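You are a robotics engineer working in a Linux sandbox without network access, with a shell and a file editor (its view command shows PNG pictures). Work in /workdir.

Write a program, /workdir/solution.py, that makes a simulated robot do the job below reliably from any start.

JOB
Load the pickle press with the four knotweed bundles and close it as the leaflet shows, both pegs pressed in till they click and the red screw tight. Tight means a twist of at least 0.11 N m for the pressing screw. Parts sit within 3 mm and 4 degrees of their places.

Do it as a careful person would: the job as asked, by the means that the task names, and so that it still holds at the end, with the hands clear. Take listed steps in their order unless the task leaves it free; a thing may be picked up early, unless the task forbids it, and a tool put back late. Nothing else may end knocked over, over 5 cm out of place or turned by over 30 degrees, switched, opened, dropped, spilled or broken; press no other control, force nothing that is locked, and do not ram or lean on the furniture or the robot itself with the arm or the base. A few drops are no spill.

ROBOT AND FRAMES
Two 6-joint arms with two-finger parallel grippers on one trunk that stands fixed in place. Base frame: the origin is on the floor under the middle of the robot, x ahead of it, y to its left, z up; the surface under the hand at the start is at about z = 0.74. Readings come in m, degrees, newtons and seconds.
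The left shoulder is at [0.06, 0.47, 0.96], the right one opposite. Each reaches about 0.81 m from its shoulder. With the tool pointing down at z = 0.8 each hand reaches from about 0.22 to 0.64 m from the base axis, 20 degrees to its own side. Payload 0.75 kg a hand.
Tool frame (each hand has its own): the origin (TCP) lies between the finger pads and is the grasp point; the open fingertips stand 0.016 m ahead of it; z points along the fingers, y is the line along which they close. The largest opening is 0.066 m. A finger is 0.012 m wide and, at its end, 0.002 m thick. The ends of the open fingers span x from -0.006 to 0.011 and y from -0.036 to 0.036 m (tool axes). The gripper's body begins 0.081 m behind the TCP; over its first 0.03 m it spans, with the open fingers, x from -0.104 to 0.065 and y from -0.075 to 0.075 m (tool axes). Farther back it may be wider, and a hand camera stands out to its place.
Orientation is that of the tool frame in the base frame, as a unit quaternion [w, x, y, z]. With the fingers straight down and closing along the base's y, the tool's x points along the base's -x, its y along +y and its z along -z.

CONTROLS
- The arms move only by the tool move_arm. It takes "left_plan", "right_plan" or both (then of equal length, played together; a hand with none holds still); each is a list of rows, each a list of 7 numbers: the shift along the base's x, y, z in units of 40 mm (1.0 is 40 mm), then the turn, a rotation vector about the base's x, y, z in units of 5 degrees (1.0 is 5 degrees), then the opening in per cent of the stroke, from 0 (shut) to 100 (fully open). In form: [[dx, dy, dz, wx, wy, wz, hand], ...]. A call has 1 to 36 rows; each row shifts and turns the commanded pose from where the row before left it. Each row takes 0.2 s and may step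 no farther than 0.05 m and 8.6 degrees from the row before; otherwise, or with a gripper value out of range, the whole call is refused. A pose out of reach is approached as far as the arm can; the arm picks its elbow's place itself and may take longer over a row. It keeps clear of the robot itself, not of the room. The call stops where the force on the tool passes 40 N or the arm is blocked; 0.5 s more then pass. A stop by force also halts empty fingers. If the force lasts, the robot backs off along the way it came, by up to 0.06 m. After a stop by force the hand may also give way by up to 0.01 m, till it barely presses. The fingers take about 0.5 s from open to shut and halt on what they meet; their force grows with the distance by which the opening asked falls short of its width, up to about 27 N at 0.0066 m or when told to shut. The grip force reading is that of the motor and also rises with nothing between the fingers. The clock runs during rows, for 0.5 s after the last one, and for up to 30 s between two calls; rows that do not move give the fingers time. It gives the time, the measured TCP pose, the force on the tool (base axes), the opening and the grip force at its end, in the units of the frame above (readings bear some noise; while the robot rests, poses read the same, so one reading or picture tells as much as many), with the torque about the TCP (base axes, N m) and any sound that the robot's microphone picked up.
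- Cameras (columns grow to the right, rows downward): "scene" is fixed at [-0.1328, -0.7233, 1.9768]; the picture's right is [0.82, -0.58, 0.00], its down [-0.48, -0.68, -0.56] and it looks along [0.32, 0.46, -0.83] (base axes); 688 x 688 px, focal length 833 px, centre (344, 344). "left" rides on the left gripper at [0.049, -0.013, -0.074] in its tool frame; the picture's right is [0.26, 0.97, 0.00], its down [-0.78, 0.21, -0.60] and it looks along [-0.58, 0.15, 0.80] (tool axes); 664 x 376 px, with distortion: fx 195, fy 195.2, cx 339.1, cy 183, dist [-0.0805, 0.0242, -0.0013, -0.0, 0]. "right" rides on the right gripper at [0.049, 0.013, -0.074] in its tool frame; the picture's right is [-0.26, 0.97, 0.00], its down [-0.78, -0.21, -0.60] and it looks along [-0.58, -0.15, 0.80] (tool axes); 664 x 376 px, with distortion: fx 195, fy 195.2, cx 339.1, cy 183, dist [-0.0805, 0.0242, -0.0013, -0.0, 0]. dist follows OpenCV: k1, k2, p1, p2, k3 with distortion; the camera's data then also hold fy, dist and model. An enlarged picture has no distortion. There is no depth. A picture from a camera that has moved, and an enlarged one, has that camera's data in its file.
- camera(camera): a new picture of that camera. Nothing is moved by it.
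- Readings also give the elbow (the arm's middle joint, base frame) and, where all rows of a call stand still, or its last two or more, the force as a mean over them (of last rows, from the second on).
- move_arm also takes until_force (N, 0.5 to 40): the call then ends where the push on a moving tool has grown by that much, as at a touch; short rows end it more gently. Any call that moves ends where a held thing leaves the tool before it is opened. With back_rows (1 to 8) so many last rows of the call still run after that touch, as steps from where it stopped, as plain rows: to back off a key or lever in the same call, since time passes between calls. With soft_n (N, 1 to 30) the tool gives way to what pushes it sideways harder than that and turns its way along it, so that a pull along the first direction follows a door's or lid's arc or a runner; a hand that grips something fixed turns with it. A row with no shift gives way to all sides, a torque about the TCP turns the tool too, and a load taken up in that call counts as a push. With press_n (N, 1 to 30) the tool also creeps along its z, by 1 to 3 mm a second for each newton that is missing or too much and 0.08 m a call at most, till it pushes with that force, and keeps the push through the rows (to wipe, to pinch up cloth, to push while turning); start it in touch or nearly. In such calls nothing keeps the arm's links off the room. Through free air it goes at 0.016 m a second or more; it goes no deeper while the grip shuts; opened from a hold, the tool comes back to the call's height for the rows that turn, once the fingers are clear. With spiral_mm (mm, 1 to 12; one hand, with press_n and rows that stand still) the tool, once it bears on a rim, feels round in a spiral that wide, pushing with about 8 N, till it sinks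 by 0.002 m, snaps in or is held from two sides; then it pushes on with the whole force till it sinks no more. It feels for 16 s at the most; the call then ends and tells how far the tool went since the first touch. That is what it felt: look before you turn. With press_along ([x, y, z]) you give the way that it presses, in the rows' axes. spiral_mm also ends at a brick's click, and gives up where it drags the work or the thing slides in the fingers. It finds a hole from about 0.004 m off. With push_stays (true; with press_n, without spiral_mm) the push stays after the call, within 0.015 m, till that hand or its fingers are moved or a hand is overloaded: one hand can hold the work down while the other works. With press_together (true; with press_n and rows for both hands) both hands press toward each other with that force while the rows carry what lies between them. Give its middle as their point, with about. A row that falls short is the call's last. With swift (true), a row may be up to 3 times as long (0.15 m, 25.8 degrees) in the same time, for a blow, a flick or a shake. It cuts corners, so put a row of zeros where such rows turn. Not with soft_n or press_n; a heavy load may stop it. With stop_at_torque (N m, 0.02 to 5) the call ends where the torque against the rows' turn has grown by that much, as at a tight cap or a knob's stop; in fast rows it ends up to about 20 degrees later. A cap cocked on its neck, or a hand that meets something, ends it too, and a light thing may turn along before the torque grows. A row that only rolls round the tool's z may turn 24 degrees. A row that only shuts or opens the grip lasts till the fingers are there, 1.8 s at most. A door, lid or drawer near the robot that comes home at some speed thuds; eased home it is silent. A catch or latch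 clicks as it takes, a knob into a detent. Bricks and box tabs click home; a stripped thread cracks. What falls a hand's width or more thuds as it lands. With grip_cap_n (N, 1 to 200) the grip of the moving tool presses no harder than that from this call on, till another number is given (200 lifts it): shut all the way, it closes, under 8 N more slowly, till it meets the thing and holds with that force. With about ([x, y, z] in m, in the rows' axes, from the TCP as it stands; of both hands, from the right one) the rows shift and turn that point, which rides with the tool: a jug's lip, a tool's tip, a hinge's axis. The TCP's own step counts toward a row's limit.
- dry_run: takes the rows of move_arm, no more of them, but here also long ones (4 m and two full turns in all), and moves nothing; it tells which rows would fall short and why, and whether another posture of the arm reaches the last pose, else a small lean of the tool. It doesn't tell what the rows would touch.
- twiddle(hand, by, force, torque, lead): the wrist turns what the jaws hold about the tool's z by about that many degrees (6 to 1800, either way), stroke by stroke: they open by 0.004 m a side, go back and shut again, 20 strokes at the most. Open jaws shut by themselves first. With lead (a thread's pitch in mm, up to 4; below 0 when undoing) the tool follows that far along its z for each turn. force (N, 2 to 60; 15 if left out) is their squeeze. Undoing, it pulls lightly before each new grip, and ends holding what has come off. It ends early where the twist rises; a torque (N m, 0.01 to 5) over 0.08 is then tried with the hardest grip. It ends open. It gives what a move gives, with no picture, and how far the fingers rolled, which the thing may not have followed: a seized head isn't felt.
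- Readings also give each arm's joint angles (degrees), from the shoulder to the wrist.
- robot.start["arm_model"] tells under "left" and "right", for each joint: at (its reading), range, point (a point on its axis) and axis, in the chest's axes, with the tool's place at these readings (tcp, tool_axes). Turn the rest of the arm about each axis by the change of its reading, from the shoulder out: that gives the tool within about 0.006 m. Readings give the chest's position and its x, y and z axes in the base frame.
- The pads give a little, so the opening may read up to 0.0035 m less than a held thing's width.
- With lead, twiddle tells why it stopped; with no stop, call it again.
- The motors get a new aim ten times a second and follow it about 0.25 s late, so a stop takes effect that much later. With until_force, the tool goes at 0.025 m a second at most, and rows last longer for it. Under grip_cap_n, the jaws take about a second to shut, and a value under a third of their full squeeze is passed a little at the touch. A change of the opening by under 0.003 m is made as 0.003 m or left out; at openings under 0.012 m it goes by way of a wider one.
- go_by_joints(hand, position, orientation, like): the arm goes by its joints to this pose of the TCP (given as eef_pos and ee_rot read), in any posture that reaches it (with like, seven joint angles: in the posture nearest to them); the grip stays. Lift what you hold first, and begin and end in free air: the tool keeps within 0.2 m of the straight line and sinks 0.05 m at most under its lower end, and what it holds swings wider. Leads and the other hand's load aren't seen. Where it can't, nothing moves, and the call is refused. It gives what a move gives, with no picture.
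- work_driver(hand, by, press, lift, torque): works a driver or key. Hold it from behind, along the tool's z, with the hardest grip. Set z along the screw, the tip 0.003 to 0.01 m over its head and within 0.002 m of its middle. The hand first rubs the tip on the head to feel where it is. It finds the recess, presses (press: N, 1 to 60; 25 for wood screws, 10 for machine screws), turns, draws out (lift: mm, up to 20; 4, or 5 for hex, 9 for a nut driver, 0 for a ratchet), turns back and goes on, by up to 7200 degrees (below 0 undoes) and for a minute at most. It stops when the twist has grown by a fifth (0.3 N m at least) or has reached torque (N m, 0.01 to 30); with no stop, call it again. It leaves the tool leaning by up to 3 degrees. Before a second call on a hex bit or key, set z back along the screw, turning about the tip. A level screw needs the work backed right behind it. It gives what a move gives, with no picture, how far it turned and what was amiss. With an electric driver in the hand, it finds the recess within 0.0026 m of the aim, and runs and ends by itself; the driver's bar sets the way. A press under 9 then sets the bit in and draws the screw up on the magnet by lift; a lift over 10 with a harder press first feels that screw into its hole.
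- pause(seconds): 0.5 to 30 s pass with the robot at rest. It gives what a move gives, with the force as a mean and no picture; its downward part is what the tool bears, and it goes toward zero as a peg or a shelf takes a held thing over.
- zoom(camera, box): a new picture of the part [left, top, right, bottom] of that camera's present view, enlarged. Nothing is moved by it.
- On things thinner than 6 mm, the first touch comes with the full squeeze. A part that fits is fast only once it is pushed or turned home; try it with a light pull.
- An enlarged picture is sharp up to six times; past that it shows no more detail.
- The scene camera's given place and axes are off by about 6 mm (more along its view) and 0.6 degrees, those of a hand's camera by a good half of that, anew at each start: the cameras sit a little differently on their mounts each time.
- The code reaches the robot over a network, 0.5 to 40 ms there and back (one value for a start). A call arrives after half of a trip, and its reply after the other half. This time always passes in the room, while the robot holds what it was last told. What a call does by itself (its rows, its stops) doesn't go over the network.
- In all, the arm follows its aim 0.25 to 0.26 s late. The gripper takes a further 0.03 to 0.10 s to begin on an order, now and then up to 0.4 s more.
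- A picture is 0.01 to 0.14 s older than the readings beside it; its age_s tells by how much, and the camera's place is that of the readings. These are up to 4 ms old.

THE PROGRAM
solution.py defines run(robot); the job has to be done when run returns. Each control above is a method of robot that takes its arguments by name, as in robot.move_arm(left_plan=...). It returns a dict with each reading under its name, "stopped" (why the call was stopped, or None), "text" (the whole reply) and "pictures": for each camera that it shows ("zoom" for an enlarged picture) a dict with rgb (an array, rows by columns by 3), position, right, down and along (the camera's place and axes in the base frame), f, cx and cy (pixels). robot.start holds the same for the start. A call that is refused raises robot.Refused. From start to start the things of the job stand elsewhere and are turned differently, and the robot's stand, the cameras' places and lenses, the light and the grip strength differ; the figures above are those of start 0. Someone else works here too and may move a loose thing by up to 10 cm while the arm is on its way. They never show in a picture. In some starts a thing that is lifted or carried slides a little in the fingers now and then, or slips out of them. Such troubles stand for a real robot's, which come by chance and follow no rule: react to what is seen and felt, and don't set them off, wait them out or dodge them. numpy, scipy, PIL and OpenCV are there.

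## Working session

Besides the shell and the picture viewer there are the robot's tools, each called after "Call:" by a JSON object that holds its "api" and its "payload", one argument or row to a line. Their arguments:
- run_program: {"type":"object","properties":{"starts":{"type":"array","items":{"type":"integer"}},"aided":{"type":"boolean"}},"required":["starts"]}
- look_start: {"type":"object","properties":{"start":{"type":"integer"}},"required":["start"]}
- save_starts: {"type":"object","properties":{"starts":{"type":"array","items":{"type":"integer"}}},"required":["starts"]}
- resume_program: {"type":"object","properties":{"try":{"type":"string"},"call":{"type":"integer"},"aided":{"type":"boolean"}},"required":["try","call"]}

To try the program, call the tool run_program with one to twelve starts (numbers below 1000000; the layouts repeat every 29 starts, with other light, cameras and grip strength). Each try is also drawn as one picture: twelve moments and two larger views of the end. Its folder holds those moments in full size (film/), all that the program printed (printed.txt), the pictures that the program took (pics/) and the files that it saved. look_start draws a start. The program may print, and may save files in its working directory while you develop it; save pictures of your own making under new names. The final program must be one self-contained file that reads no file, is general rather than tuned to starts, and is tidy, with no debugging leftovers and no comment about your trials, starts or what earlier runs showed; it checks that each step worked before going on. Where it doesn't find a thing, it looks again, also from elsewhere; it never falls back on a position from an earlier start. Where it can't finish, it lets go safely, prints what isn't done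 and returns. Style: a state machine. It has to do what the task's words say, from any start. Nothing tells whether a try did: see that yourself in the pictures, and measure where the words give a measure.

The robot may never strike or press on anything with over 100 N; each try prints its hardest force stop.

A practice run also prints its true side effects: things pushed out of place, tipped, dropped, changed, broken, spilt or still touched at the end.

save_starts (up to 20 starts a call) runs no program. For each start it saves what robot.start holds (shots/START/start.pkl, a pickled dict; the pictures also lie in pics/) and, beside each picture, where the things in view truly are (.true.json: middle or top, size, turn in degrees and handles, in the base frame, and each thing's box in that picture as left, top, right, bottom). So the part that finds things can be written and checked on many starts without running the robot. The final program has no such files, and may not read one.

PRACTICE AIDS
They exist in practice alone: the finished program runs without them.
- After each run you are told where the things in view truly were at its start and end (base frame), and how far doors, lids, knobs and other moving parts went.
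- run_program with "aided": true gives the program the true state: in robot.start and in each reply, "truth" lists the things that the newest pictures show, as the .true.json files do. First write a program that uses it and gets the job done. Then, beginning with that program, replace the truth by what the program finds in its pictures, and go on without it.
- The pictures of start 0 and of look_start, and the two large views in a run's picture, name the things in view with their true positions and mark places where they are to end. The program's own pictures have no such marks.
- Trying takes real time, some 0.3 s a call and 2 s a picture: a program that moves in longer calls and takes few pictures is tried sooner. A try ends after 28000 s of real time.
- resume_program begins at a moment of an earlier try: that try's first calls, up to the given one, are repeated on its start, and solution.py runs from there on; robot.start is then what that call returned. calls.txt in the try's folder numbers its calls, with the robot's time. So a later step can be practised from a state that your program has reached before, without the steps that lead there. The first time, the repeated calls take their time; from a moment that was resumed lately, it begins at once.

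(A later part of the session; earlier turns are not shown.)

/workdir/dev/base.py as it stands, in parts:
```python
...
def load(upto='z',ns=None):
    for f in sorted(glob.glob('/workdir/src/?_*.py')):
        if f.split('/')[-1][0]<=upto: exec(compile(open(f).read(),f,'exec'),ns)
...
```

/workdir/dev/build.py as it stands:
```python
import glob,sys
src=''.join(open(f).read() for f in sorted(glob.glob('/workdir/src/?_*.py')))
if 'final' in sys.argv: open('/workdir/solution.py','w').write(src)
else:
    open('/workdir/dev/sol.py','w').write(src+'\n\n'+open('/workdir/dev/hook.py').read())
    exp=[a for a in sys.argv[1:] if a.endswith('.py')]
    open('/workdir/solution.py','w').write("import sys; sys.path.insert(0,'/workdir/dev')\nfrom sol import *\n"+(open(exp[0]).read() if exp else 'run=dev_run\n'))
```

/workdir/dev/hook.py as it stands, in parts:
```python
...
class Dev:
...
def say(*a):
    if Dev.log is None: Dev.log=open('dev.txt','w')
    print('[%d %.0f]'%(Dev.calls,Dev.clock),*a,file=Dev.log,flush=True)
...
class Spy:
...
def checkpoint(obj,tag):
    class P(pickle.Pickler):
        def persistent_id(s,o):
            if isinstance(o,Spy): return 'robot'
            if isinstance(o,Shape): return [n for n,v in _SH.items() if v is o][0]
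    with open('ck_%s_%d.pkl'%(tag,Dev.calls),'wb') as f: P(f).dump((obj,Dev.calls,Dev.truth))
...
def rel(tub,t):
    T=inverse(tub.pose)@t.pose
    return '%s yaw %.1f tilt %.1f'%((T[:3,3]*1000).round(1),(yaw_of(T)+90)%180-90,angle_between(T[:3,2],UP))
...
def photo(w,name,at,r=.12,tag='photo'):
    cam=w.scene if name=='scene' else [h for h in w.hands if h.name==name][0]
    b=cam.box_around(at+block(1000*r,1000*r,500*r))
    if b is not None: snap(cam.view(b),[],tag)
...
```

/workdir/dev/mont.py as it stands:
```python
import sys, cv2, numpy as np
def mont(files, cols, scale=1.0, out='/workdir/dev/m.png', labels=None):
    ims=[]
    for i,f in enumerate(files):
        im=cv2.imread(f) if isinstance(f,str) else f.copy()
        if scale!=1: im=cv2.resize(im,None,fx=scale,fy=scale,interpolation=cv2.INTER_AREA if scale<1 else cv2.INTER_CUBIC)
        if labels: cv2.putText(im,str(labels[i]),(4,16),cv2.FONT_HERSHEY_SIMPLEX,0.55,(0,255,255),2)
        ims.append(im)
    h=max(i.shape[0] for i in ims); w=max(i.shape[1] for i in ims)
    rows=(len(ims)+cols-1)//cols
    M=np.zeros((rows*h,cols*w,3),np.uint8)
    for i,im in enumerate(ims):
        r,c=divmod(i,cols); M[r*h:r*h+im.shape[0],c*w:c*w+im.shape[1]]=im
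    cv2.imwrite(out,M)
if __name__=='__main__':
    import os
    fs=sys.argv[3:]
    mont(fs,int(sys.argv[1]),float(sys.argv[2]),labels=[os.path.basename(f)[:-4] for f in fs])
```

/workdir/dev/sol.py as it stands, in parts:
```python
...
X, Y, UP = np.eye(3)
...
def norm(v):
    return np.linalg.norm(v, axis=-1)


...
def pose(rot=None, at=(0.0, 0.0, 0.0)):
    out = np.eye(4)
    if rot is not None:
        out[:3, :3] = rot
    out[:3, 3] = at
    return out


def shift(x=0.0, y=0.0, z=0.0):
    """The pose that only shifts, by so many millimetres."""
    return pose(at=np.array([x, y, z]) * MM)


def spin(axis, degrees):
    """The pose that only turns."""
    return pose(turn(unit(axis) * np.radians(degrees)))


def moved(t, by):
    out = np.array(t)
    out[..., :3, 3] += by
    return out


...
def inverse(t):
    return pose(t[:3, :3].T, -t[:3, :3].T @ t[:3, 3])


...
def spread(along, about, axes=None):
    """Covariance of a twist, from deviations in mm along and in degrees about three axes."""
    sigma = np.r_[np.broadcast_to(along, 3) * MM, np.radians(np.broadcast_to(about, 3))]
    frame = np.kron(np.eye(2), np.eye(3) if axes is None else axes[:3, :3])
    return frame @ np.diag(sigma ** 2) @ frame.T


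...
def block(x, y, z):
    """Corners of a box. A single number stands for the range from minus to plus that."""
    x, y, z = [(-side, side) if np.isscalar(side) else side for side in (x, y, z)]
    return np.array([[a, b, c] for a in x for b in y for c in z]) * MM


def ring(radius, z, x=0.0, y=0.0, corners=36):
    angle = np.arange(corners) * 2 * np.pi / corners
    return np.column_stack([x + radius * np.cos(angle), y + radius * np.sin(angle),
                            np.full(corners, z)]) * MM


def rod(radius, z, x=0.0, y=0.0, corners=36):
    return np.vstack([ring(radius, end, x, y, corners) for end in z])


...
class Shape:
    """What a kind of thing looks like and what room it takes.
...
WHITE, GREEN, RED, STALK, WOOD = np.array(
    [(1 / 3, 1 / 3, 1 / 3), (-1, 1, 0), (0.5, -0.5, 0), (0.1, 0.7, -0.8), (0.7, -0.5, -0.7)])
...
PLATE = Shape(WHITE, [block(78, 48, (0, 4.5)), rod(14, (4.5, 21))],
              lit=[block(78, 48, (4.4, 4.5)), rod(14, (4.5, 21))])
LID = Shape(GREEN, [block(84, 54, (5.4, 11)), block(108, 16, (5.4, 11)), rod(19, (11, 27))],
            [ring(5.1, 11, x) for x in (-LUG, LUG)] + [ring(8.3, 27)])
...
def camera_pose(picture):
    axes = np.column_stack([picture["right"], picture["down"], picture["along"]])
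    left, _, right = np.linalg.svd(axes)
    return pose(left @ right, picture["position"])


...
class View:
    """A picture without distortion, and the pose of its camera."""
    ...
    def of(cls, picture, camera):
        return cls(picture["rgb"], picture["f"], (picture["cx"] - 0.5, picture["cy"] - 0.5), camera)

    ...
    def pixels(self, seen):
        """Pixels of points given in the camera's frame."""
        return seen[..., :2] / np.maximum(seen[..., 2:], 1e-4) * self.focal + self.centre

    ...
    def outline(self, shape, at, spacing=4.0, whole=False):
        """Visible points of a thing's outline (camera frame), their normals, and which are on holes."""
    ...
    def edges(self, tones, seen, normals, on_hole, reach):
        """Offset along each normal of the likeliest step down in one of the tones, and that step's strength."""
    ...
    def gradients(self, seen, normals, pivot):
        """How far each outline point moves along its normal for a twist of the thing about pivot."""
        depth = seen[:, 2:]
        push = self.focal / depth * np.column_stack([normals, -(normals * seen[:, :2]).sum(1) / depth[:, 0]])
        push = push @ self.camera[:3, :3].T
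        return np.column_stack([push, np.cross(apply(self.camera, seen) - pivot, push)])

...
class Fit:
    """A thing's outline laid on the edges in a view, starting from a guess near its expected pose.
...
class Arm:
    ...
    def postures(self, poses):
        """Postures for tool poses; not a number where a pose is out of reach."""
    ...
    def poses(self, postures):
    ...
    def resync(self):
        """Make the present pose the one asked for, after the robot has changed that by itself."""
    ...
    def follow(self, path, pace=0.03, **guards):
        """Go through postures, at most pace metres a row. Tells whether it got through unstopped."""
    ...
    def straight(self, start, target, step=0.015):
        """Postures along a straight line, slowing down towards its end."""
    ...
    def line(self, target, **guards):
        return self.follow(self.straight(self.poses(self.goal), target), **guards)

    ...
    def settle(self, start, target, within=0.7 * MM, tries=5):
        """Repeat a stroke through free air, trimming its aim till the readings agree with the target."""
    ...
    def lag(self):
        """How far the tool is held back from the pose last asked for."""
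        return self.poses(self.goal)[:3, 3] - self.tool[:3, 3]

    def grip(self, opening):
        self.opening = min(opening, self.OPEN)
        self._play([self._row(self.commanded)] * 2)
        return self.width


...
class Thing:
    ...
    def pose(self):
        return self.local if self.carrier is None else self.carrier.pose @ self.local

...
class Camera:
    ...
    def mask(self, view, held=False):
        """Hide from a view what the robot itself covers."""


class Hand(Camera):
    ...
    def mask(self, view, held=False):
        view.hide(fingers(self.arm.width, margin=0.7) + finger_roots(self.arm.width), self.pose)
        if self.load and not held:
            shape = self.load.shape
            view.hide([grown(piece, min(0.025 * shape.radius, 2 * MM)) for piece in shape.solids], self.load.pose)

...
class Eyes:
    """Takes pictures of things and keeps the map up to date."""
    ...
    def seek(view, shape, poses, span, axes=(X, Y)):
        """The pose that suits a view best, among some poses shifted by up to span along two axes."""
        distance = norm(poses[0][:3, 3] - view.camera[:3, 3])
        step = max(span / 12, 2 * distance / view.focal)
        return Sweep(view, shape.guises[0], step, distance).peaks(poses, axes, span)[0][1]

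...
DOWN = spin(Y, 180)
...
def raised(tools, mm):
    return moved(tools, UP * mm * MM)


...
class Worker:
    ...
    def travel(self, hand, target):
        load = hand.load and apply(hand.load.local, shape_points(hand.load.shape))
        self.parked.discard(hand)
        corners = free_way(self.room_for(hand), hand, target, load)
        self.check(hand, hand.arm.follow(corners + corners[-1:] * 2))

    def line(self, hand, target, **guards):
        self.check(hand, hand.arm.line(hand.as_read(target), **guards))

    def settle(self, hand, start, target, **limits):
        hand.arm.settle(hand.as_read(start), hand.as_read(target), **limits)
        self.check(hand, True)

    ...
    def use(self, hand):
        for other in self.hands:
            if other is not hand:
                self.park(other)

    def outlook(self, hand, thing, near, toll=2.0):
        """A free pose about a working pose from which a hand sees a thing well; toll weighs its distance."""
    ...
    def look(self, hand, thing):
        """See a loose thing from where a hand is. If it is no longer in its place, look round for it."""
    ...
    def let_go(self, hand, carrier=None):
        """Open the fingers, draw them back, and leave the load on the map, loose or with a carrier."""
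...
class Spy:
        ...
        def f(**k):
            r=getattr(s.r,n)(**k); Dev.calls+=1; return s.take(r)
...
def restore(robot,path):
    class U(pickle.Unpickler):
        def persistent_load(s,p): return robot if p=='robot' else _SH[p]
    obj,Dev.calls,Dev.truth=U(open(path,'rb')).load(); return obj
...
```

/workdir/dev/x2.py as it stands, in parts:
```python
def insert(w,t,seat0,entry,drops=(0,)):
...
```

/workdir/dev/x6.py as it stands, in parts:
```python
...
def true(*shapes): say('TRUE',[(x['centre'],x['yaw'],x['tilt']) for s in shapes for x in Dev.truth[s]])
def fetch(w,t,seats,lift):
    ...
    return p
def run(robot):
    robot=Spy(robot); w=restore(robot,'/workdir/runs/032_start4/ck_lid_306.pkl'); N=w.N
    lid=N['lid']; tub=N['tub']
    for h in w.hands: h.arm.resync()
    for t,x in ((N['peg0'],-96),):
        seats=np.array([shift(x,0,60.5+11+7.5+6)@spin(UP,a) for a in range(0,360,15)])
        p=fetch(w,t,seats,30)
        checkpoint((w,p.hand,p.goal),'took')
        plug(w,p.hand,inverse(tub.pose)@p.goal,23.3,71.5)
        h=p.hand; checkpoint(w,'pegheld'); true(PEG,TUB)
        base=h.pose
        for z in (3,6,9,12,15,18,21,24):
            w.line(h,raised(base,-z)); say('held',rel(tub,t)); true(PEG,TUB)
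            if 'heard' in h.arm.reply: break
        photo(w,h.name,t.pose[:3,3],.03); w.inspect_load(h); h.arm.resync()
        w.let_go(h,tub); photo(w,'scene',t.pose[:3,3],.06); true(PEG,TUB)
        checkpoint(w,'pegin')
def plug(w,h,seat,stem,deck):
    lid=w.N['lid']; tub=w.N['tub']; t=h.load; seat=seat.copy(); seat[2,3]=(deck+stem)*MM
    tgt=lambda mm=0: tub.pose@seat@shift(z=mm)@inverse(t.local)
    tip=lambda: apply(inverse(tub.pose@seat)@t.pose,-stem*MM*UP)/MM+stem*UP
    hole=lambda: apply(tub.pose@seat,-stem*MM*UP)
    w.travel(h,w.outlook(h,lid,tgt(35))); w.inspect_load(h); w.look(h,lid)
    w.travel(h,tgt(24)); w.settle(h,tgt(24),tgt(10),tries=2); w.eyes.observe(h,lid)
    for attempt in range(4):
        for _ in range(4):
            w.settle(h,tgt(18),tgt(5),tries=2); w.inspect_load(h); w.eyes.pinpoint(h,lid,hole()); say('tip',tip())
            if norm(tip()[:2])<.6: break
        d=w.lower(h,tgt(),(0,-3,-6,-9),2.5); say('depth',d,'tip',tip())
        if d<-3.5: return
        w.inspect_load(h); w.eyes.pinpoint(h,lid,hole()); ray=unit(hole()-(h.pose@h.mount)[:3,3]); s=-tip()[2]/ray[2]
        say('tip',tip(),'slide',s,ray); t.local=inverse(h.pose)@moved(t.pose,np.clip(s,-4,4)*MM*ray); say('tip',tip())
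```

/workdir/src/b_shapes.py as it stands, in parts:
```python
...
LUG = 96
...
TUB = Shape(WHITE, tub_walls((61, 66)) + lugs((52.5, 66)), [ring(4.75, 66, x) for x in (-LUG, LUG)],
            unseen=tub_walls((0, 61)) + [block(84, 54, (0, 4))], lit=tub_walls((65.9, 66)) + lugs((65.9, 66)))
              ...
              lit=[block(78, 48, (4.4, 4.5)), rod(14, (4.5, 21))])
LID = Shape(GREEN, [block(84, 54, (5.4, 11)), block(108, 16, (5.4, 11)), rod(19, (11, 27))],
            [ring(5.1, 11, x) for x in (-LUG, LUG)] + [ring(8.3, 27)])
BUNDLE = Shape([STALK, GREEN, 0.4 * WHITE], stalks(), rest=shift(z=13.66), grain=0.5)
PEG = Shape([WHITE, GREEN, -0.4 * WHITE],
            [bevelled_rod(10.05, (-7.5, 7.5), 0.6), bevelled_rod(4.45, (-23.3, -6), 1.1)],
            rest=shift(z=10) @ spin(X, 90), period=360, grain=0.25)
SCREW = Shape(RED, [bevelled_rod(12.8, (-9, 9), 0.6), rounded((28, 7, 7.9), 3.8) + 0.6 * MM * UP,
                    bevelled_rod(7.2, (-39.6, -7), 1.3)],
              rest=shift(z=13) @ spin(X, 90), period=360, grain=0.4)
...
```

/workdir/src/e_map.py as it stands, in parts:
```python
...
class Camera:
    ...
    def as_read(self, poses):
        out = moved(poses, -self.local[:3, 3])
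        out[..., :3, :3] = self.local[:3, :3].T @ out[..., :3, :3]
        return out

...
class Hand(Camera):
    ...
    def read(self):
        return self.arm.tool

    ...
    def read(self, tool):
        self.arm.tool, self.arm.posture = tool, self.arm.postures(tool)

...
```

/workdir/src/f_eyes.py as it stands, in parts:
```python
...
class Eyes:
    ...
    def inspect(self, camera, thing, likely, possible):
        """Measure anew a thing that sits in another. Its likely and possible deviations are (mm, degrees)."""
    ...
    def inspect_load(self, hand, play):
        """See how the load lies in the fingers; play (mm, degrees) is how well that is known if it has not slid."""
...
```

```bash
cd /workdir; cat > dev/t9.py <<'E'
import sys,glob,json; sys.path.insert(0,'/workdir/dev')
from sol import *
import sol
def load_view(f):
    j=json.load(open(f[:-4]+'.json')); j['rgb']=cv2.imread(f)[...,::-1].copy(); return j
def pics(run):
    zs=[int(l.split()[0]) for l in open(f'/workdir/runs/{run}/calls.txt') if 'zoom' in l]
    fs=sorted(glob.glob(f'/workdir/runs/{run}/pics/*zoom.png'),key=lambda f:int(f.split('/')[-1].split('_')[0])); return dict(zip(zs[::-1],fs[::-1]))
def hand_view(h,f):
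    j=load_view(f); h.read=camera_pose(j)@inverse(h.rated_mount); return View.of(j,h.pose@h.mount)
def draw(v,items,im=None,col=(0,0,255)):
    im=v.rgb[...,::-1].copy() if im is None else im
    for sh,T in items:
        for x,y in np.round(v.pixels(v.outline(sh,T,4)[0])).astype(int): im[y:y+2,x:x+1]=col
    return im
E
cat > dev/t17.py <<'E'
from t9 import *
from scipy.optimize import least_squares
w=restore(None,'/workdir/runs/039_start4/ck_pegheld_370.pkl'); h=w.hands[1]; lid=w.N['lid']
names='z0 z1 z2 zb rb hx hy ex ey hole rh rbh'.split(); p0=np.array([5.4,11,10.4,27,19,84,54,108,16,96,5.1,8.3])
def mk(p):
    z0,z1,z2,zb,rb,hx,hy,ex,ey,ho,rh,rbh=p
    return Shape(GREEN,[block(hx,hy,(z0,z1)),block(ex,ey,(z0,z2)),rod(rb,(z1,zb))],[ring(rh,z2,x) for x in(-ho,ho)]+[ring(rbh,zb)])
obs=[]
for run,cs in (('039_start4',(347,351,355,363)),('038_start4',(348,353,358))):
    P=pics(run)
    for c in cs:
        v=hand_view(h,P[c]); h.mask(v); T=lid.pose
        T=Eyes.seek(v,LID,[T],.02,(Y,UP))
        for s in (4,2): T=Fit(v,mk(p0),T,spread(s,s/2)).pose
        obs.append([v,T])
p=p0.copy()
for it in range(5):
    A=[];b=[]
    sh=mk(p)
    for i,o in enumerate(obs):
        v,T=o; f=Fit(v,sh,T,spread(2,1)); o[1]=T=f.pose
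        seen,n,hole=v.outline(sh,T); off,st=v.edges(sh.tones,seen,n,hole,5); G=v.gradients(seen,n,T[:3,3]); px=v.pixels(seen)
        J=[]
        for k in range(len(p)):
            q=p.copy(); q[k]+=.1; s2,n2,h2=v.outline(mk(q),T,1.5); p2=v.pixels(s2); d=norm(px[:,None]-p2[None])+20*(1-n@n2.T); j=d.argmin(1); J.append(np.clip(((p2[j]-px)*n).sum(1)/.1,-12,12))
        row=np.zeros((len(off),len(p)+6*len(obs))); row[:,:len(p)]=np.array(J).T; row[:,len(p)+6*i:len(p)+6*i+6]=G
        wt=(st>.04)/(1+(off/2)**2); A.append(row*wt[:,None]); b.append(off*wt)
        if it in(0,4): print(i,'%.2f'%f.match,end=' ')
    R=np.zeros((len(p)+6*len(obs),)*2); sig=np.r_[.01,1,1,1,.5,.01,.2,.2,.2,.1,.3,.3]; R[range(len(p)),range(len(p))]=3/sig; R[len(p):,len(p):]=np.eye(6*len(obs))*30
    x=np.linalg.lstsq(np.vstack(A+[R]),np.r_[np.concatenate(b),3*(p0-p)/sig,np.zeros(6*len(obs))],rcond=None)[0]; p+=x[:len(p)]
    print(dict(zip(names,p.round(2).tolist())))
from mont import mont
mont([draw(v,[(mk(p),T)]) for v,T in obs[:4]],2)
E
cd dev; python3 t17.py
```

```text
0 0.92 1 0.94 2 0.78 3 0.76 4 0.90 5 0.97 6 0.94 {'z0': 5.4, 'z1': 10.65, 'z2': 10.26, 'zb': 26.55, 'rb': 18.96, 'hx': 84.0, 'hy': 54.09, 'ex': 108.09, 'ey': 15.93, 'hole': 96.14, 'rh': 5.12, 'rbh': 8.29}
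{'z0': 5.4, 'z1': 10.49, 'z2': 10.12, 'zb': 26.24, 'rb': 19.12, 'hx': 84.0, 'hy': 54.13, 'ex': 108.08, 'ey': 15.94, 'hole': 96.15, 'rh': 5.13, 'rbh': 8.27}
{'z0': 5.4, 'z1': 10.14, 'z2': 9.93, 'zb': 25.97, 'rb': 19.02, 'hx': 84.0, 'hy': 54.08, 'ex': 108.06, 'ey': 15.94, 'hole': 96.13, 'rh': 5.12, 'rbh': 8.24}
{'z0': 5.4, 'z1': 9.98, 'z2': 9.84, 'zb': 25.86, 'rb': 18.98, 'hx': 84.0, 'hy': 54.06, 'ex': 108.04, 'ey': 15.94, 'hole': 96.11, 'rh': 5.09, 'rbh': 8.2}
0 1.00 1 0.99 2 0.91 3 0.92 4 0.98 5 0.99 6 0.93 {'z0': 5.4, 'z1': 9.91, 'z2': 9.79, 'zb': 25.79, 'rb': 18.97, 'hx': 84.0, 'hy': 54.02, 'ex': 108.01, 'ey': 15.93, 'hole': 96.09, 'rh': 5.07, 'rbh': 8.17}
```

```bash
cd /workdir; python3 - <<'E'
p='/workdir/src/b_shapes.py'; s=open(p).read()
s=s.replace('''[block(84, 54, (5.4, 11)), block(108, 16, (5.4, 11)), rod(19, (11, 27))],
            [ring(5.1, 11, x) for x in (-LUG, LUG)] + [ring(8.3, 27)])''','''[block(84, 54, (5.5, 10)), block(108, 16, (5.5, 10)), rod(19, (10, 26))],
            [ring(5.1, 10, x) for x in (-LUG, LUG)] + [ring(8.2, 26)])''')
open(p,'w').write(s)
p='/workdir/dev/x6.py'; s=open(p).read()
a=s.index("def run(robot)"); b=s.index("def plug")
s=s[:a]+'''def run(robot):
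    robot=Spy(robot); w=restore(robot,'/workdir/runs/039_start4/ck_pegin_382.pkl'); N=w.N
    lid=N['lid']; tub=N['tub']; h=w.hands[1]; peg=N['peg0']
    T=moved(spin(UP,60)@DOWN,peg.pose[:3,3]+UP*.0235)@shift(x=-2.6); h.arm.grip(0.002)
    w.travel(h,raised(T,30)); w.look(h,lid); T=moved(spin(UP,60)@DOWN,peg.pose[:3,3]+UP*.0235)@shift(x=-2.6)
    w.settle(h,raised(T,25),raised(T,10))
    for z in (0,-6,-12): w.line(h,raised(T,z)); true(PEG,TUB)
    w.line(h,raised(T,30)); true(PEG,TUB)
    t=N['screw']
    seats=np.array([shift(0,0,86.5+39.6-3)@spin(UP,a) for a in range(0,360,15)])
    p=fetch(w,t,seats,30)
    checkpoint((w,p.hand,p.goal),'took')
    plug(w,p.hand,inverse(tub.pose)@p.goal,39.6,86.5)
    h=p.hand; checkpoint(w,'screwheld'); true(SCREW,TUB)
    base=h.pose
    for z in (3,):
        w.line(h,raised(base,-z)); say('held',rel(tub,t)); true(SCREW,TUB)
    photo(w,h.name,t.pose[:3,3],.04); w.inspect_load(h); h.arm.resync()
    w.let_go(h,tub); photo(w,'scene',t.pose[:3,3],.06); true(SCREW,TUB)
    checkpoint(w,'screwin')
'''+s[b:]
s=s.replace("(0,-3,-6,-9),2.5)","(0,-3,-6,-9,-12,-15,-18),2.5)")
open(p,'w').write(s)
E
python3 dev/build.py dev/x6.py
```

```text
(no output)
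```

Call:
{"api": "resume_program", "payload": {
  "try": "039_start4",
  "call": 382,
  "aided": true
}}

```text
start 4: the program ran to its end; ended at 685 s after 83 calls; force stops 0; side effects: none; picture: runs/040_start4/film.png
truly, at the start (base frame, m): pickle press tub middle [0.409, 0.067, 0.773], turned -143.0 degrees; drain grid middle [0.391, 0.267, 0.761], turned 0.0 degrees; knotweed bundle middle [0.306, 0.415, 0.762], turned 11.0 degrees; knotweed bundle middle [0.364, 0.394, 0.762], turned -2.0 degrees; knotweed bundle middle [0.418, 0.39, 0.762], turned 1.0 degrees; knotweed bundle middle [0.507, 0.439, 0.761], turned 131.0 degrees; pressing plate middle [0.368, -0.116, 0.758], turned 2.0 degrees; pickle press lid middle [0.387, -0.248, 0.761], turned 3.0 degrees; locking peg middle [0.348, -0.361, 0.758], turned -87.0 degrees; locking peg middle [0.539, -0.077, 0.75], turned -104.0 degrees; pressing screw middle [0.337, -0.459, 0.753], turned 33.0 degrees; pickle press board middle [0.386, -0.232, 0.754], turned -87.0 degrees; knotweed bundle board middle [0.391, 0.329, 0.744], turned -90.0 degrees; pickle press leaflet middle [0.679, 0.041, 0.873], turned -89.0 degrees
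truly, at the end (base frame, m): pickle press tub middle [0.363, 0.055, 0.773], turned -161.0 degrees; drain grid middle [0.361, 0.056, 0.757], turned -162.0 degrees; knotweed bundle middle [0.383, 0.062, 0.762], turned 18.0 degrees; knotweed bundle middle [0.306, 0.033, 0.762], turned 19.0 degrees; knotweed bundle middle [0.42, 0.071, 0.762], turned -159.0 degrees; knotweed bundle middle [0.341, 0.05, 0.762], turned -162.0 degrees; pressing plate middle [0.364, 0.057, 0.786], turned 19.0 degrees; pickle press lid middle [0.363, 0.055, 0.813], turned -161.0 degrees; locking peg middle [0.272, 0.025, 0.811], turned -83.0 degrees; locking peg middle [0.539, -0.077, 0.75], turned -104.0 degrees; pressing screw middle [0.363, 0.055, 0.833], turned -178.0 degrees; pickle press board middle [0.386, -0.232, 0.754], turned -87.0 degrees; pickle press leaflet middle [0.679, 0.041, 0.873], turned -89.0 degrees; knotweed bundle board middle [0.391, 0.329, 0.744], turned -90.0 degrees
```

```bash
cd /workdir; cat runs/040_start4/dev.txt | cut -c1-200 ; cat runs/040_start4/printed.txt | tail -3
```

```text
[383 561] grip right 2.0 -> 2.7 0.1
[384 566] travel right [0.27 0.02 0.87] q [69. 36. 50. -4. 77.  7.] bias [ 6.  -2.5  6.5  2.3  3.1 -3.5]
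[385 566]  measure right lid span 9/3 match 0.99 shown 0.22 surp 5.1 [10.8  7.   7.6  1.1 -0.9 -1.2] err [7.4 4.4 7.5] yaw 0.0
[388 573] settle right lag [-0.2  0.1 -0.4] trim [ 0.1  1.  -0.5  0.  -0.1 -0. ]
[389 575] line right [272.   25.3 843.6] lag [-0.3 -0.1 -0.7] F [-1.  -1.3  6.2] w 2.7
[389 575] TRUE [([0.272, 0.024, 0.811], -83.0, 3), ([0.539, -0.077, 0.75], -104.0, 90), ([0.363, 0.054, 0.773], -161.0, 0)]
[390 576] line right [272.2  25.6 843.5] lag [-0.5 -0.4 -6.6] F [-0.4 -0.3 14.7] w 2.7
[390 576] TRUE [([0.272, 0.024, 0.811], -83.0, 3), ([0.539, -0.077, 0.75], -104.0, 90), ([0.363, 0.055, 0.773], -161.0, 0)]
[391 578] line right [272.5  26.1 843.5] lag [ -0.8  -0.9 -12.6] F [-3.  -6.9 19.1] w 2.7
[391 578] TRUE [([0.272, 0.025, 0.811], -83.0, 4), ([0.539, -0.077, 0.75], -104.0, 90), ([0.363, 0.055, 0.773], -161.0, 0)]
[392 580] line right [271.5  24.3 867.1] lag [0.2 0.9 5.8] F [ 0.4  1.8 -3.5] w 2.7
[392 580] TRUE [([0.272, 0.025, 0.811], -83.0, 3), ([0.539, -0.077, 0.75], -104.0, 90), ([0.363, 0.055, 0.773], -161.0, 0)]
[392 580] direct inf 0.38109397888183594 [ inf 0.66] [1.25 1.48]
[392 580] relay 3.5999447886623264 411 1.5958900451660156 [[ 0.87  0.    0.5   0.34]
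 [ 0.5  -0.   -0.87 -0.14]
 [-0.    1.   -0.    0.76]
 [ 0.    0.    0.    1.  ]]
[393 583] grip right 27.0 -> 26.9 0.0
[394 588] travel right [ 0.34 -0.47  0.83] q [  -3.   72.  119.   10.   46. -135.] bias [-0.6 -8.   2.1  1.2  4.1 -2.6]
[395 588]  measure right screw span 22/5 match 0.99 shown 1.00 surp 2.9 [-9.1 -2.4  2.9 -2.2 -0.5  2.6] err [-6.3 -9.3  0.2] yaw 1.7
[396 588]  measure right screw span 3/2 match 0.99 shown 1.00 surp 0.9 [-0.   0.2  0.  -0.7 -0.1  0.2] err [ 0.8 -6.  -1.4] yaw -0.3
[397 590] travel right [ 0.34 -0.46  0.81] q [   0.   70.  124.    7.   39. -132.] bias [ 7.  -8.2  1.   3.5  4.1 -4.7]
[399 594] settle right lag [ 1.1 -0.2 -0.5] trim [ 0.1  0.7 -0.2 -0.1  0.   0.5]
[400 594]  measure right screw span 3/2 match 1.00 shown 1.00 surp 3.3 [ 3.4  0.4 -0.4 -0.4  0.9  0.7] err [ 4.3 -5.6 -1.7] yaw 0.2
[403 600] settle right lag [-0.4 -0.8  0.1] trim [-0.   0.8 -0.3 -0.1  0.1 -0.1]
[404 602] line right [ 333.9 -457.1  763.9] lag [-0.1 -0.4 -0.5] F [ 1.2 -0.8  1.7] w 26.9
[405 602]  measure right screw span 3/1 match 0.99 shown 0.99 surp 1.8 [ 1.  -0.1 -0.  -0.1 -0.1  0.3] err [ 2.6 -6.4 -1.6] yaw 0.1
[406 603] grip right 0.0 -> 13.7 33.4
[407 605] line right [ 333.2 -456.5  789.5] lag [ 0.5 -0.5 -1.2] F [-0.3 -0.5 -3.6] w 13.7
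[407 605] TOOK screw right yaw lean roll 90 -8 0 cost 3.6
[408 605] inhand True [ 1.2 -0.5  0.2  0.6 -0.  -0.9]
[409 609] travel right [ 0.33 -0.12  0.8 ] q [ 52.  47.  85.   5.  51. -76.] bias [ 2.7 -9.3  0.7  3.9  1.9 -5. ]
[410 609] inhand True [ 1.3 -0.5  0.2  0.6  0.  -0.9]
[411 612] settle right lag [0.3 1.4 1.9] trim [-0.   0.8 -0.3 -0.1  0.1 -0.1]
[412 613] line right [ 327.1 -120.4  776. ] lag [0.6 1.3 1.6] F [0.6 1.  2. ] w 13.7
[413 615] line right [ 327.1 -121.   771.4] lag [0.6 1.9 2.2] F [-0.4 -0.2  1.8] w 13.7
[414 616] line right [ 327.  -120.8  769.2] lag [0.7 1.7 1.4] F [0.7 0.7 5.1] w 13.7
[415 617] grip right 18.4 -> 18.3 0.1
[416 619] line right [ 329.4 -127.9  809.5] lag [1.2 2.1 4.3] F [-1.3 -0.2 -3.9] w 18.3
[416 619] TRUE [([0.332, -0.127, 0.761], 39.0, 90)]
[416 619] direct 3.0858154065303967 0.5259954929351807 [3.88 0.39] [1.25 1.53]
[417 621] grip right 66.0 -> 65.9 0.0
[418 629] travel right [ 0.37 -0.19  0.82] q [27. 48. 92. 42. 60. 57.] bias [ 2.7 -9.3  0.7  3.9  1.9 -5. ]
[419 629]  measure right screw span 16/13 match 0.83 shown 1.00 surp 2.1 [-0.7 -2.3 -3.5 -2.3  2.8  5.4] err [-2.3 -7.  -6.8] yaw -3.8
[420 629]  measure right screw span 3/2 match 0.89 shown 1.00 surp 1.4 [ 0.1  0.1  0.1 -1.3  1.9  0.7] err [-1.4 -4.9 -3.6] yaw -3.6
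[421 630] travel right [ 0.36 -0.17  0.8 ] q [30. 40. 83. 37. 66. 61.] bias [ 2.1 -8.6  3.1  5.1  0.9 -5.5]
[422 632] settle right lag [-0.2  0.7  1.4] trim [-0.   0.8 -0.3 -0.1  0.1 -0.1]
[423 632]  measure right screw span 4/2 match 0.95 shown 1.00 surp 2.9 [-1.2 -2.7 -0.  -0.2  0.6  0.7] err [-2.5 -7.6 -3.7] yaw -3.0
[424 634] settle right lag [0.3 0.5 1.5] trim [-0.   0.8 -0.3 -0.1  0.1 -0.1]
[425 636] line right [ 347.7 -153.4  764. ] lag [-1.2  1.3  0.1] F [ 1.2 -1.3  6.8] w 65.5
[426 636]  measure right screw span 3/2 match 0.83 shown 0.93 surp 2.8 [-1.1 -1.3  0.1 -0.1  0.2  0.4] err [-2.7 -7.2 -3.7] yaw -2.0
[427 638] grip right 0.0 -> 55.0 33.7
[428 640] line right [ 346.4 -154.3  783.6] lag [1.9 2.1 4.8] F [ 3.7  2.5 -4.1] w 55.0
[428 640] TOOK screw right yaw lean roll -90 40 0 cost 3.1
[429 640] inhand True [ 0.6 -0.6  0.4  0.3  0.3 -0.3]
[430 647] travel right [ 0.32 -0.04  0.91] q [  47.   59.   96.   66.   38. -101.] bias [ 4.4 -5.4  3.4  2.9  2.  -3.8]
[431 647] inhand True [-0.3 -0.3  3.2 -0.1 -0.  -0.5]
[432 647]  measure right lid span 20/5 match 0.96 shown 0.73 surp 1.3 [ 0.6  0.8 -1.9  0.6 -0.9 -1. ] err [ 1.  -2.2 -0.6] yaw -0.2
[433 649] travel right [0.36 0.04 0.9 ] q [ 50.  44.  74.  57.  37. -87.] bias [ 6.4 -5.8  6.5  2.3  2.8 -3. ]
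[435 653] settle right lag [ 0.8  0.1 -0.6] trim [ 0.   1.  -0.4  0.2  0.   0. ]
[436 653]  measure right lid span 6/2 match 1.00 shown 0.55 surp 1.2 [ 0.6  1.3 -0.4  0.3 -0.3 -0.4] err [ 0.7 -1.7  0.7] yaw 0.2
[438 657] settle right lag [ 1.5  0.5 -0.1] trim [-0.   1.1 -0.4  0.2  0.  -0.1]
[439 657] inhand True [-0.3 -0.3  3.2 -0.1 -0.  -0.5]
[440 657]  pinpoint True match 0.97 surp 0.8 [-0.4 -0.5  0.4  0.1 -0.  -0.1]
[440 657] tip [ 0.17 -0.8   4.32]
[442 662] settle right lag [-0.  -0.1 -0. ] trim [ 0.1  1.  -0.7 -0.   0.   0.2]
[443 662] inhand True [-0.3 -0.3  3.2 -0.1  0.  -0.5]
[444 662]  pinpoint True match 0.96 surp 0.3 [-0.1 -0.2  0.2  0.1 -0.  -0.1]
[444 662] tip [-1.1  -1.16  4.43]
[445 664] settle right lag [0.1 0.3 0.4] trim [ 0.1  1.  -0.7 -0.   0.   0.2]
[446 664] inhand True [-0.3 -0.3  3.2 -0.1  0.1 -0.5]
[447 664]  pinpoint True match 0.96 surp 0.4 [-0.3 -0.3  0.1  0.  -0.  -0.1]
[447 664] tip [-1.44 -0.55  4.05]
[449 668] settle right lag [ 0.3 -0.6  0.6] trim [ 0.2  1.  -0.4  0.2 -0.4 -0. ]
[450 668] inhand True [-0.3 -0.3  3.2 -0.1  0.1 -0.5]
[451 668]  pinpoint True match 0.96 surp 0.4 [ 0.2 -0.2  0.2  0.  -0.  -0.1]
[451 668] tip [-1.04 -1.34  3.77]
[452 670] line right [362.5  42.7 877.8] lag [-0.2 -0.5 -0.3] F [0.5 1.  2.1] w 55.0
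[453 672] line right [362.3  43.5 875.4] lag [ 0.  -1.3 -0.9] F [-1.2 -1.7  4.4] w 55.0
[454 673] line right [362.1  43.4 871.2] lag [ 0.2 -1.2  0.3] F [-0.1 -0.2  1.9] w 55.0
[455 674] line right [361.9  42.5 867.8] lag [ 0.4 -0.3  0.7] F [-1.  -0.6  1.9] w 55.0
[456 676] line right [361.8  42.7 865.2] lag [ 0.5 -0.5  0.3] F [0.6 0.1 2.2] w 55.0
[457 678] line right [361.7  42.9 861.8] lag [ 0.6 -0.7  0.7] F [0.7 1.3 1.3] w 55.0
[458 679] line right [361.6  42.9 860.3] lag [ 0.7 -0.7 -0.8] F [0.9 0.2 3.3] w 55.0
[458 679] depth -17.164826595476136 tip [  0.56  -0.73 -17.16]
[458 679] TRUE [([0.364, 0.054, 0.834], -178.0, 0), ([0.363, 0.055, 0.773], -161.0, 0)]
[459 681] line right [361.5  44.1 859.8] lag [ 0.1 -1.2 -2.5] F [ 1.2 -0.3  5. ] w 55.0
[459 681] held [ -0.3   2.1 108.5] yaw -15.8 tilt 0.2
[459 681] TRUE [([0.364, 0.055, 0.833], -178.0, 0), ([0.363, 0.055, 0.773], -161.0, 0)]
[461 681] inhand True [-0.3 -0.3  3.2 -0.1  0.1 -0.4]
[463 682] grip right 60.0 -> 59.7 0.1
[464 685] line right [362.2  10.5 885.5] lag [ 0.8 -1.2  2.9] F [ 4.   5.1 -3.4] w 59.7
[465 685] TRUE [([0.363, 0.055, 0.833], -178.0, 0), ([0.363, 0.055, 0.773], -161.0, 0)]
```

```bash
cd /workdir
cat > dev/x8.py <<'E'
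def true(*shapes): say('TRUE',[(x['centre'],x['yaw'],x['tilt']) for s in shapes for x in Dev.truth[s]])
def run(robot):
    robot=Spy(robot); w=restore(robot,'/workdir/runs/040_start4/ck_screwin_465.pkl'); N=w.N
    lid=N['lid']; tub=N['tub']; h=w.hands[0]; a=h.arm; t=N['screw']; t.local[:2,3]=0
    w.use(h); a.grip(.066)
    tools=[t.pose@shift(z=.6)@spin(UP,y)@DOWN@shift(-2.6,0,-9) for y in (90,-90)]
    say([a.postures(h.as_read(T)) for T in tools])
    G=inverse(t.pose)@min(tools,key=lambda T:abs(a.postures(h.as_read(T))[5]+90))
    w.travel(h,w.outlook(h,lid,raised(t.pose@G,50))); w.look(h,lid)
    w.travel(h,raised(t.pose@G,40)); w.settle(h,raised(t.pose@G,40),raised(t.pose@G,22)); w.look(h,lid)
    w.eyes.inspect(h,t,((.5,.5,1),(1,1,3)),((2,2,3),(3,3,6)),); say(rel(tub,t))
    w.settle(h,raised(t.pose@G,36),raised(t.pose@G,20)); w.line(h,t.pose@G)
    checkpoint((w,G),'onscrew')
    for k in range(9):
        a.grip(0); say('M0',a.moment,a.force,a.posture)
        base=a.poses(a.goal); axis=base@shift(x=2.6)
        for i in range(1,5):
            T=axis@spin(UP,45*i)@shift(-2.6,0,i*.5)
            ok=a.follow(a.straight(a.poses(a.goal),T)[:-3],stop_at_torque=.2); say(k,i,ok,'M',a.moment,'F',a.force,'lag',(a.lag()*1000).round(1),(a.goal-a.posture).round(1))
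            if not ok: break
        photo(w,'scene',t.pose[:3,3],.12); true(SCREW,TUB,PLATE)
        a.grip(.066)
        if not ok: break
        checkpoint((w,G),'turned')
        a.follow([a.goal-[0,0,0,0,0,184]]); w.line(h,h.true(base@shift(z=2)))
    w.line(h,raised(h.pose,50))
E
python3 dev/build.py dev/x8.py; cd runs/040_start4/v; python3 /workdir/dev/mont.py 3 1.4 0429* 0431* 0439* 0426* 0440* 0461* 0420* 0423* 0408*
```

```text
(no output)
```

Call:
{"api": "resume_program", "payload": {
  "try": "040_start4",
  "call": 465,
  "aided": true
}}

```text
start 4: the program ran to its end; ended at 864 s after 73 calls; force stops 0; side effects: none; picture: runs/041_start4/film.png
truly, at the start (base frame, m): pickle press tub middle [0.409, 0.067, 0.773], turned -143.0 degrees; drain grid middle [0.391, 0.267, 0.761], turned 0.0 degrees; knotweed bundle middle [0.306, 0.415, 0.762], turned 11.0 degrees; knotweed bundle middle [0.364, 0.394, 0.762], turned -2.0 degrees; knotweed bundle middle [0.418, 0.39, 0.762], turned 1.0 degrees; knotweed bundle middle [0.507, 0.439, 0.761], turned 131.0 degrees; pressing plate middle [0.368, -0.116, 0.758], turned 2.0 degrees; pickle press lid middle [0.387, -0.248, 0.761], turned 3.0 degrees; locking peg middle [0.348, -0.361, 0.758], turned -87.0 degrees; locking peg middle [0.539, -0.077, 0.75], turned -104.0 degrees; pressing screw middle [0.337, -0.459, 0.753], turned 33.0 degrees; pickle press board middle [0.386, -0.232, 0.754], turned -87.0 degrees; knotweed bundle board middle [0.391, 0.329, 0.744], turned -90.0 degrees; pickle press leaflet middle [0.679, 0.041, 0.873], turned -89.0 degrees
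truly, at the end (base frame, m): pickle press tub middle [0.363, 0.055, 0.773], turned -162.0 degrees; drain grid middle [0.361, 0.056, 0.757], turned -162.0 degrees; knotweed bundle middle [0.383, 0.062, 0.762], turned 17.0 degrees; knotweed bundle middle [0.306, 0.034, 0.762], turned 19.0 degrees; knotweed bundle middle [0.42, 0.07, 0.762], turned -160.0 degrees; pressing plate middle [0.364, 0.057, 0.786], turned 18.0 degrees; pickle press lid middle [0.363, 0.055, 0.813], turned -163.0 degrees; locking peg middle [0.272, 0.026, 0.811], turned -84.0 degrees; locking peg middle [0.539, -0.077, 0.75], turned -104.0 degrees; pressing screw middle [0.363, 0.055, 0.821], turned 180.0 degrees; knotweed bundle board middle [0.391, 0.329, 0.744], turned -90.0 degrees; pickle press leaflet middle [0.679, 0.041, 0.873], turned -89.0 degrees; pickle press board middle [0.386, -0.232, 0.754], turned -87.0 degrees
```

```bash
cd /workdir; cat runs/041_start4/dev.txt | cut -c1-200 ; cat runs/041_start4/printed.txt | tail -3
```

```text
[466 689] travel right [ 0.1  -0.25  1.01] q [ 83. 103. 113.  -0.  78.   3.] bias [ 6.2 -6.2  6.5  2.   3.  -2.7]
[467 690] grip left 66.0 -> 65.5 0.1
[467 690] [array([-55.08,  39.31,  57.7 ,   1.66,  71.41,  32.85]), array([ -54.78,   40.23,   59.37,    1.66,   70.66, -146.86])]
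[468 697] travel left [0.36 0.05 0.91] q [ -55.   42.   55.    3.   77. -148.] bias [-0.5  3.9 -1.5 -0.3  1.2  1.2]
[469 697]  measure left lid span 14/4 match 0.98 shown 0.66 surp 1.6 [-0.   4.4 -2.1 -0.7  0.1 -0.8] err [-1.4  1.3 -1. ] yaw -0.3
[470 699] travel left [0.36 0.06 0.9 ] q [ -55.   43.   59.    2.   74. -146.] bias [-0.6 -1.1  0.4  0.3  1.1  1.9]
[474 708] settle left lag [ 0.5  0.2 -0.5] trim [-0.   1.1 -0.2 -0.  -0.1  0.1]
[475 708]  measure left lid span 3/1 match 1.00 shown 0.65 surp 0.5 [ 0.2 -0.  -0.2 -0.  -0.1 -0.1] err [-1.1 -2.7  0.9] yaw 0.5
[476 708]  measure left screw span 8/15 match 1.00 shown 0.87 surp 0.6 [ 0.1  0.1 -0.9 -1.2  0.3 -1.5] err [-1.4 -2.8 -1. ] yaw 0.2
[476 708] [  0.1  -0.  107.8] yaw -17.6 tilt 0.1
[477 711] settle left lag [-0.1 -0.   0.1] trim [-0.   1.1 -0.2 -0.  -0.1  0.1]
[478 712] line left [361.9  54.5 857.3] lag [0.7 0.2 0.1] F [ 0.6 -0.5  2.9] w 65.5
[479 714] grip left 0.0 -> 55.0 33.2
[479 714] M0 [-0.02  0.14 -0.03] [1.  1.6 5. ] [ -54.14   41.33   61.95    0.88   68.58 -143.64]
[480 720] 0 1 True M [0.56 0.75 0.06] F [0.8 0.  7.1] lag [0.5 0.6 0.1] [-0.  -0.  -0.   0.2  0.1 -0.1]
[481 723] 0 2 True M [0.05 0.22 0.04] F [-4.8  7.   1.4] lag [0.8 0.2 0.2] [ 0.  -0.1 -0.2  0.2  0.2  0.3]
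[482 726] 0 3 True M [-0.02  0.28  0.03] F [-4.6  7.7  2.2] lag [0.6 0.3 0.2] [ 0.  -0.  -0.1  0.1  0.1  0.2]
[483 729] 0 4 True M [-0.17  0.35  0.07] F [-3.6  6.5  2.6] lag [0.1 0.8 0.2] [-0.   0.1  0.1  0.2  0.1  0.3]
[484 729] TRUE [([0.363, 0.054, 0.832], 2.0, 0), ([0.363, 0.055, 0.773], -161.0, 0), ([0.364, 0.057, 0.786], 19.0, 0)]
[485 730] grip left 66.0 -> 65.9 0.0
[487 739] line left [361.3  54.9 851.6] lag [ 1.3 -0.2  3.8] F [ 5.1 -7.6 -1.5] w 65.9
[488 740] grip left 0.0 -> 55.0 33.4
[488 740] M0 [-0.13 -0.1   0.03] [ 1.5 -3.   0.1] [ -54.17   41.02   62.4     0.95   68.17 -143.39]
[489 743] 1 1 True M [0.15 0.13 0.05] F [-1.7  3.1  0.2] lag [ 0.3 -1.4  3.4] [-0.1  0.1 -0.5  0.2  0.5  0.1]
[490 746] 1 2 True M [0.05 0.02 0.01] F [-2.6  3.2 -0.2] lag [-0.5 -0.7  3.2] [-0.1  0.4  0.   0.1  0.1  0.1]
[491 749] 1 3 True M [0.17 0.17 0.03] F [-0.2 -1.1  0.1] lag [-0.3 -0.1  3. ] [-0.1  0.2 -0.2  0.1  0.5  0.3]
[492 752] 1 4 True M [ 0.2  -0.16  0.05] F [ 1.7 -1.8  0.2] lag [0.4 1.1 2.8] [ 0.   0.3 -0.1  0.2  0.4  0. ]
[493 752] TRUE [([0.363, 0.055, 0.83], -177.0, 0), ([0.362, 0.055, 0.773], -162.0, 0), ([0.364, 0.057, 0.786], 18.0, 0)]
[494 753] grip left 66.0 -> 65.9 0.1
[496 762] line left [361.5  54.8 850.2] lag [ 1.2 -0.1  3.2] F [ 5.2 -7.2 -1.5] w 65.9
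[497 763] grip left 0.0 -> 55.0 33.2
[497 763] M0 [0.04 0.01 0.03] [ 4.2 -6.5 -0.4] [ -54.25   40.84   62.47    1.11   67.72 -143.69]
[498 766] 2 1 True M [0.18 0.13 0.07] F [-1.3  1.9 -0.3] lag [0.6 0.4 2.6] [ 0.   0.2 -0.1  0.2  0.3  0.2]
[499 770] 2 2 True M [ 0.14  0.11 -0.01] F [-2.   2.2 -0.2] lag [ 0.4 -0.3  2.5] [-0.   0.1 -0.3  0.1  0.4  0.1]
[500 773] 2 3 True M [0.11 0.18 0.04] F [-1.1  0.3 -0.4] lag [0.1 0.  2.7] [-0.1  0.2 -0.1  0.2  0.3  0.3]
[501 776] 2 4 True M [0.1  0.11 0.02] F [-0.2  0.3  0.5] lag [ 0.1 -0.1  2.6] [-0.1  0.3 -0.   0.3  0.2  0.2]
[502 776] TRUE [([0.363, 0.055, 0.828], 4.0, 0), ([0.363, 0.055, 0.773], -162.0, 0), ([0.364, 0.057, 0.786], 18.0, 0)]
[503 777] grip left 66.0 -> 65.9 0.0
[505 786] line left [361.   54.1 848. ] lag [1.7 0.6 3.4] F [ 4.7 -7.8 -1.1] w 65.9
[506 787] grip left 0.0 -> 55.4 32.1
[506 787] M0 [0.09 0.1  0.  ] [ 5.1 -7.2  1.4] [ -54.25   40.54   62.38    0.97   67.61 -143.64]
[507 790] 3 1 True M [0.07 0.05 0.07] F [-2.2  3.8  0.5] lag [ 1.1 -0.2  2.9] [ 0.   0.1 -0.4  0.2  0.5  0.4]
[508 793] 3 2 True M [0.1  0.01 0.04] F [-3.2  3.7  0.1] lag [ 1.1 -0.7  2.8] [ 0.   0.1 -0.4  0.1  0.3 -0. ]
[509 796] 3 3 True M [ 0.13 -0.05  0.04] F [-2.8  3.7 -0.5] lag [ 0.7 -0.9  2.7] [-0.1  0.  -0.5  0.2  0.5  0.2]
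[510 799] 3 4 True M [0.16 0.12 0.07] F [ 0.1 -1.2 -0.2] lag [-0.2  0.1  2.9] [-0.1  0.3 -0.1  0.1  0.3  0.1]
[511 799] TRUE [([0.364, 0.055, 0.826], -175.0, 0), ([0.363, 0.055, 0.773], -162.0, 0), ([0.364, 0.057, 0.786], 18.0, 0)]
[512 800] grip left 66.0 -> 65.9 0.1
[514 809] line left [361.7  54.9 846.4] lag [ 1.1 -0.2  3. ] F [ 3.8 -5.1 -2. ] w 65.9
[515 810] grip left 0.0 -> 55.4 32.5
[515 810] M0 [-0.05 -0.03  0.  ] [ 3.1 -4.  -0.1] [ -54.17   40.59   62.77    1.01   67.03 -143.59]
[516 813] 4 1 True M [0.12 0.15 0.08] F [-1.8  1.3  0.7] lag [ 0.1 -0.5  2.5] [-0.1  0.1 -0.3  0.1  0.4  0.3]
[517 816] 4 2 True M [ 0.   -0.03  0.05] F [-4.4  4.5  0.2] lag [ 0.5 -0.5  2.3] [-0.1  0.1 -0.2  0.3  0.2  0.1]
[518 819] 4 3 True M [0.15 0.15 0.01] F [ 0.4 -0.7  0. ] lag [-0.3  0.2  2.4] [-0.1  0.2 -0.2  0.2  0.5  0.4]
[519 822] 4 4 True M [-0.13 -0.03  0.03] F [-2.7  2.9 -0.2] lag [0.1 0.8 2.2] [-0.   0.2 -0.   0.2  0.3  0.4]
[520 822] TRUE [([0.364, 0.055, 0.824], 6.0, 0), ([0.363, 0.055, 0.773], -162.0, 0), ([0.364, 0.057, 0.786], 18.0, 0)]
[521 824] grip left 66.0 -> 65.9 0.1
[523 832] line left [362.2  54.6 844.5] lag [0.6 0.  2.9] F [ 5.4 -6.1 -2.1] w 65.9
[524 834] grip left 0.0 -> 55.4 32.8
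[524 834] M0 [-0.05  0.01  0.02] [ 4.  -7.   0.2] [ -54.15   40.23   62.48    0.97   67.2  -143.55]
[525 837] 5 1 True M [0.06 0.06 0.04] F [-3.1  3.4 -0.1] lag [ 0.1 -0.7  2.3] [-0.1  0.2 -0.2  0.2  0.2  0.1]
[526 840] 5 2 True M [-0.18 -0.01  0.07] F [-3.9  6.  -0.5] lag [ 0.2 -0.6  2.5] [-0.1  0.1 -0.4  0.1  0.4  0.6]
[527 843] 5 3 True M [-0.08 -0.15  0.01] F [-4.6  6.6 -0.9] lag [0.4 0.  2.6] [-0.   0.2 -0.2  0.2  0.3  0.2]
[528 847] 5 4 True M [0.18 0.26 0.21] F [-0.4  0.4  3.6] lag [-0.2  0.5  2.6] [-0.1  0.3  0.1  0.4  0.2  1.1]
[529 847] TRUE [([0.364, 0.055, 0.821], -172.0, 0), ([0.363, 0.055, 0.773], -162.0, 0), ([0.364, 0.057, 0.786], 18.0, 0)]
[530 848] grip left 66.0 -> 65.9 0.0
[532 857] line left [362.1  54.8 841.6] lag [ 0.8 -0.2  3.8] F [ 4.4 -7.5 -2.4] w 65.9
[533 858] grip left 0.0 -> 55.8 33.0
[533 858] M0 [0.02 0.14 0.07] [ 5.5 -6.9 -0.3] [ -54.14   39.97   62.64    0.96   66.88 -143.54]
[534 860] STOP stopped in row 4 (left hand): the torque grew by the amount asked; the commanded pose is now the measured one
[535 860] 6 1 False M [ 0.1   0.27 -0.04] F [ 0.9 -0.9  6.7] lag [ 0.  -0.1  0.1] [-0. -0. -0. -0.  0. -0.]
[536 860] TRUE [([0.363, 0.055, 0.821], 180.0, 0), ([0.363, 0.055, 0.773], -162.0, 0), ([0.364, 0.057, 0.786], 18.0, 0)]
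[537 862] grip left 66.0 -> 65.5 0.1
[538 864] line left [361.2  56.5 888.4] lag [ 1.  -1.1  3.3] F [ 2.1 -2.1 -3. ] w 65.5
```

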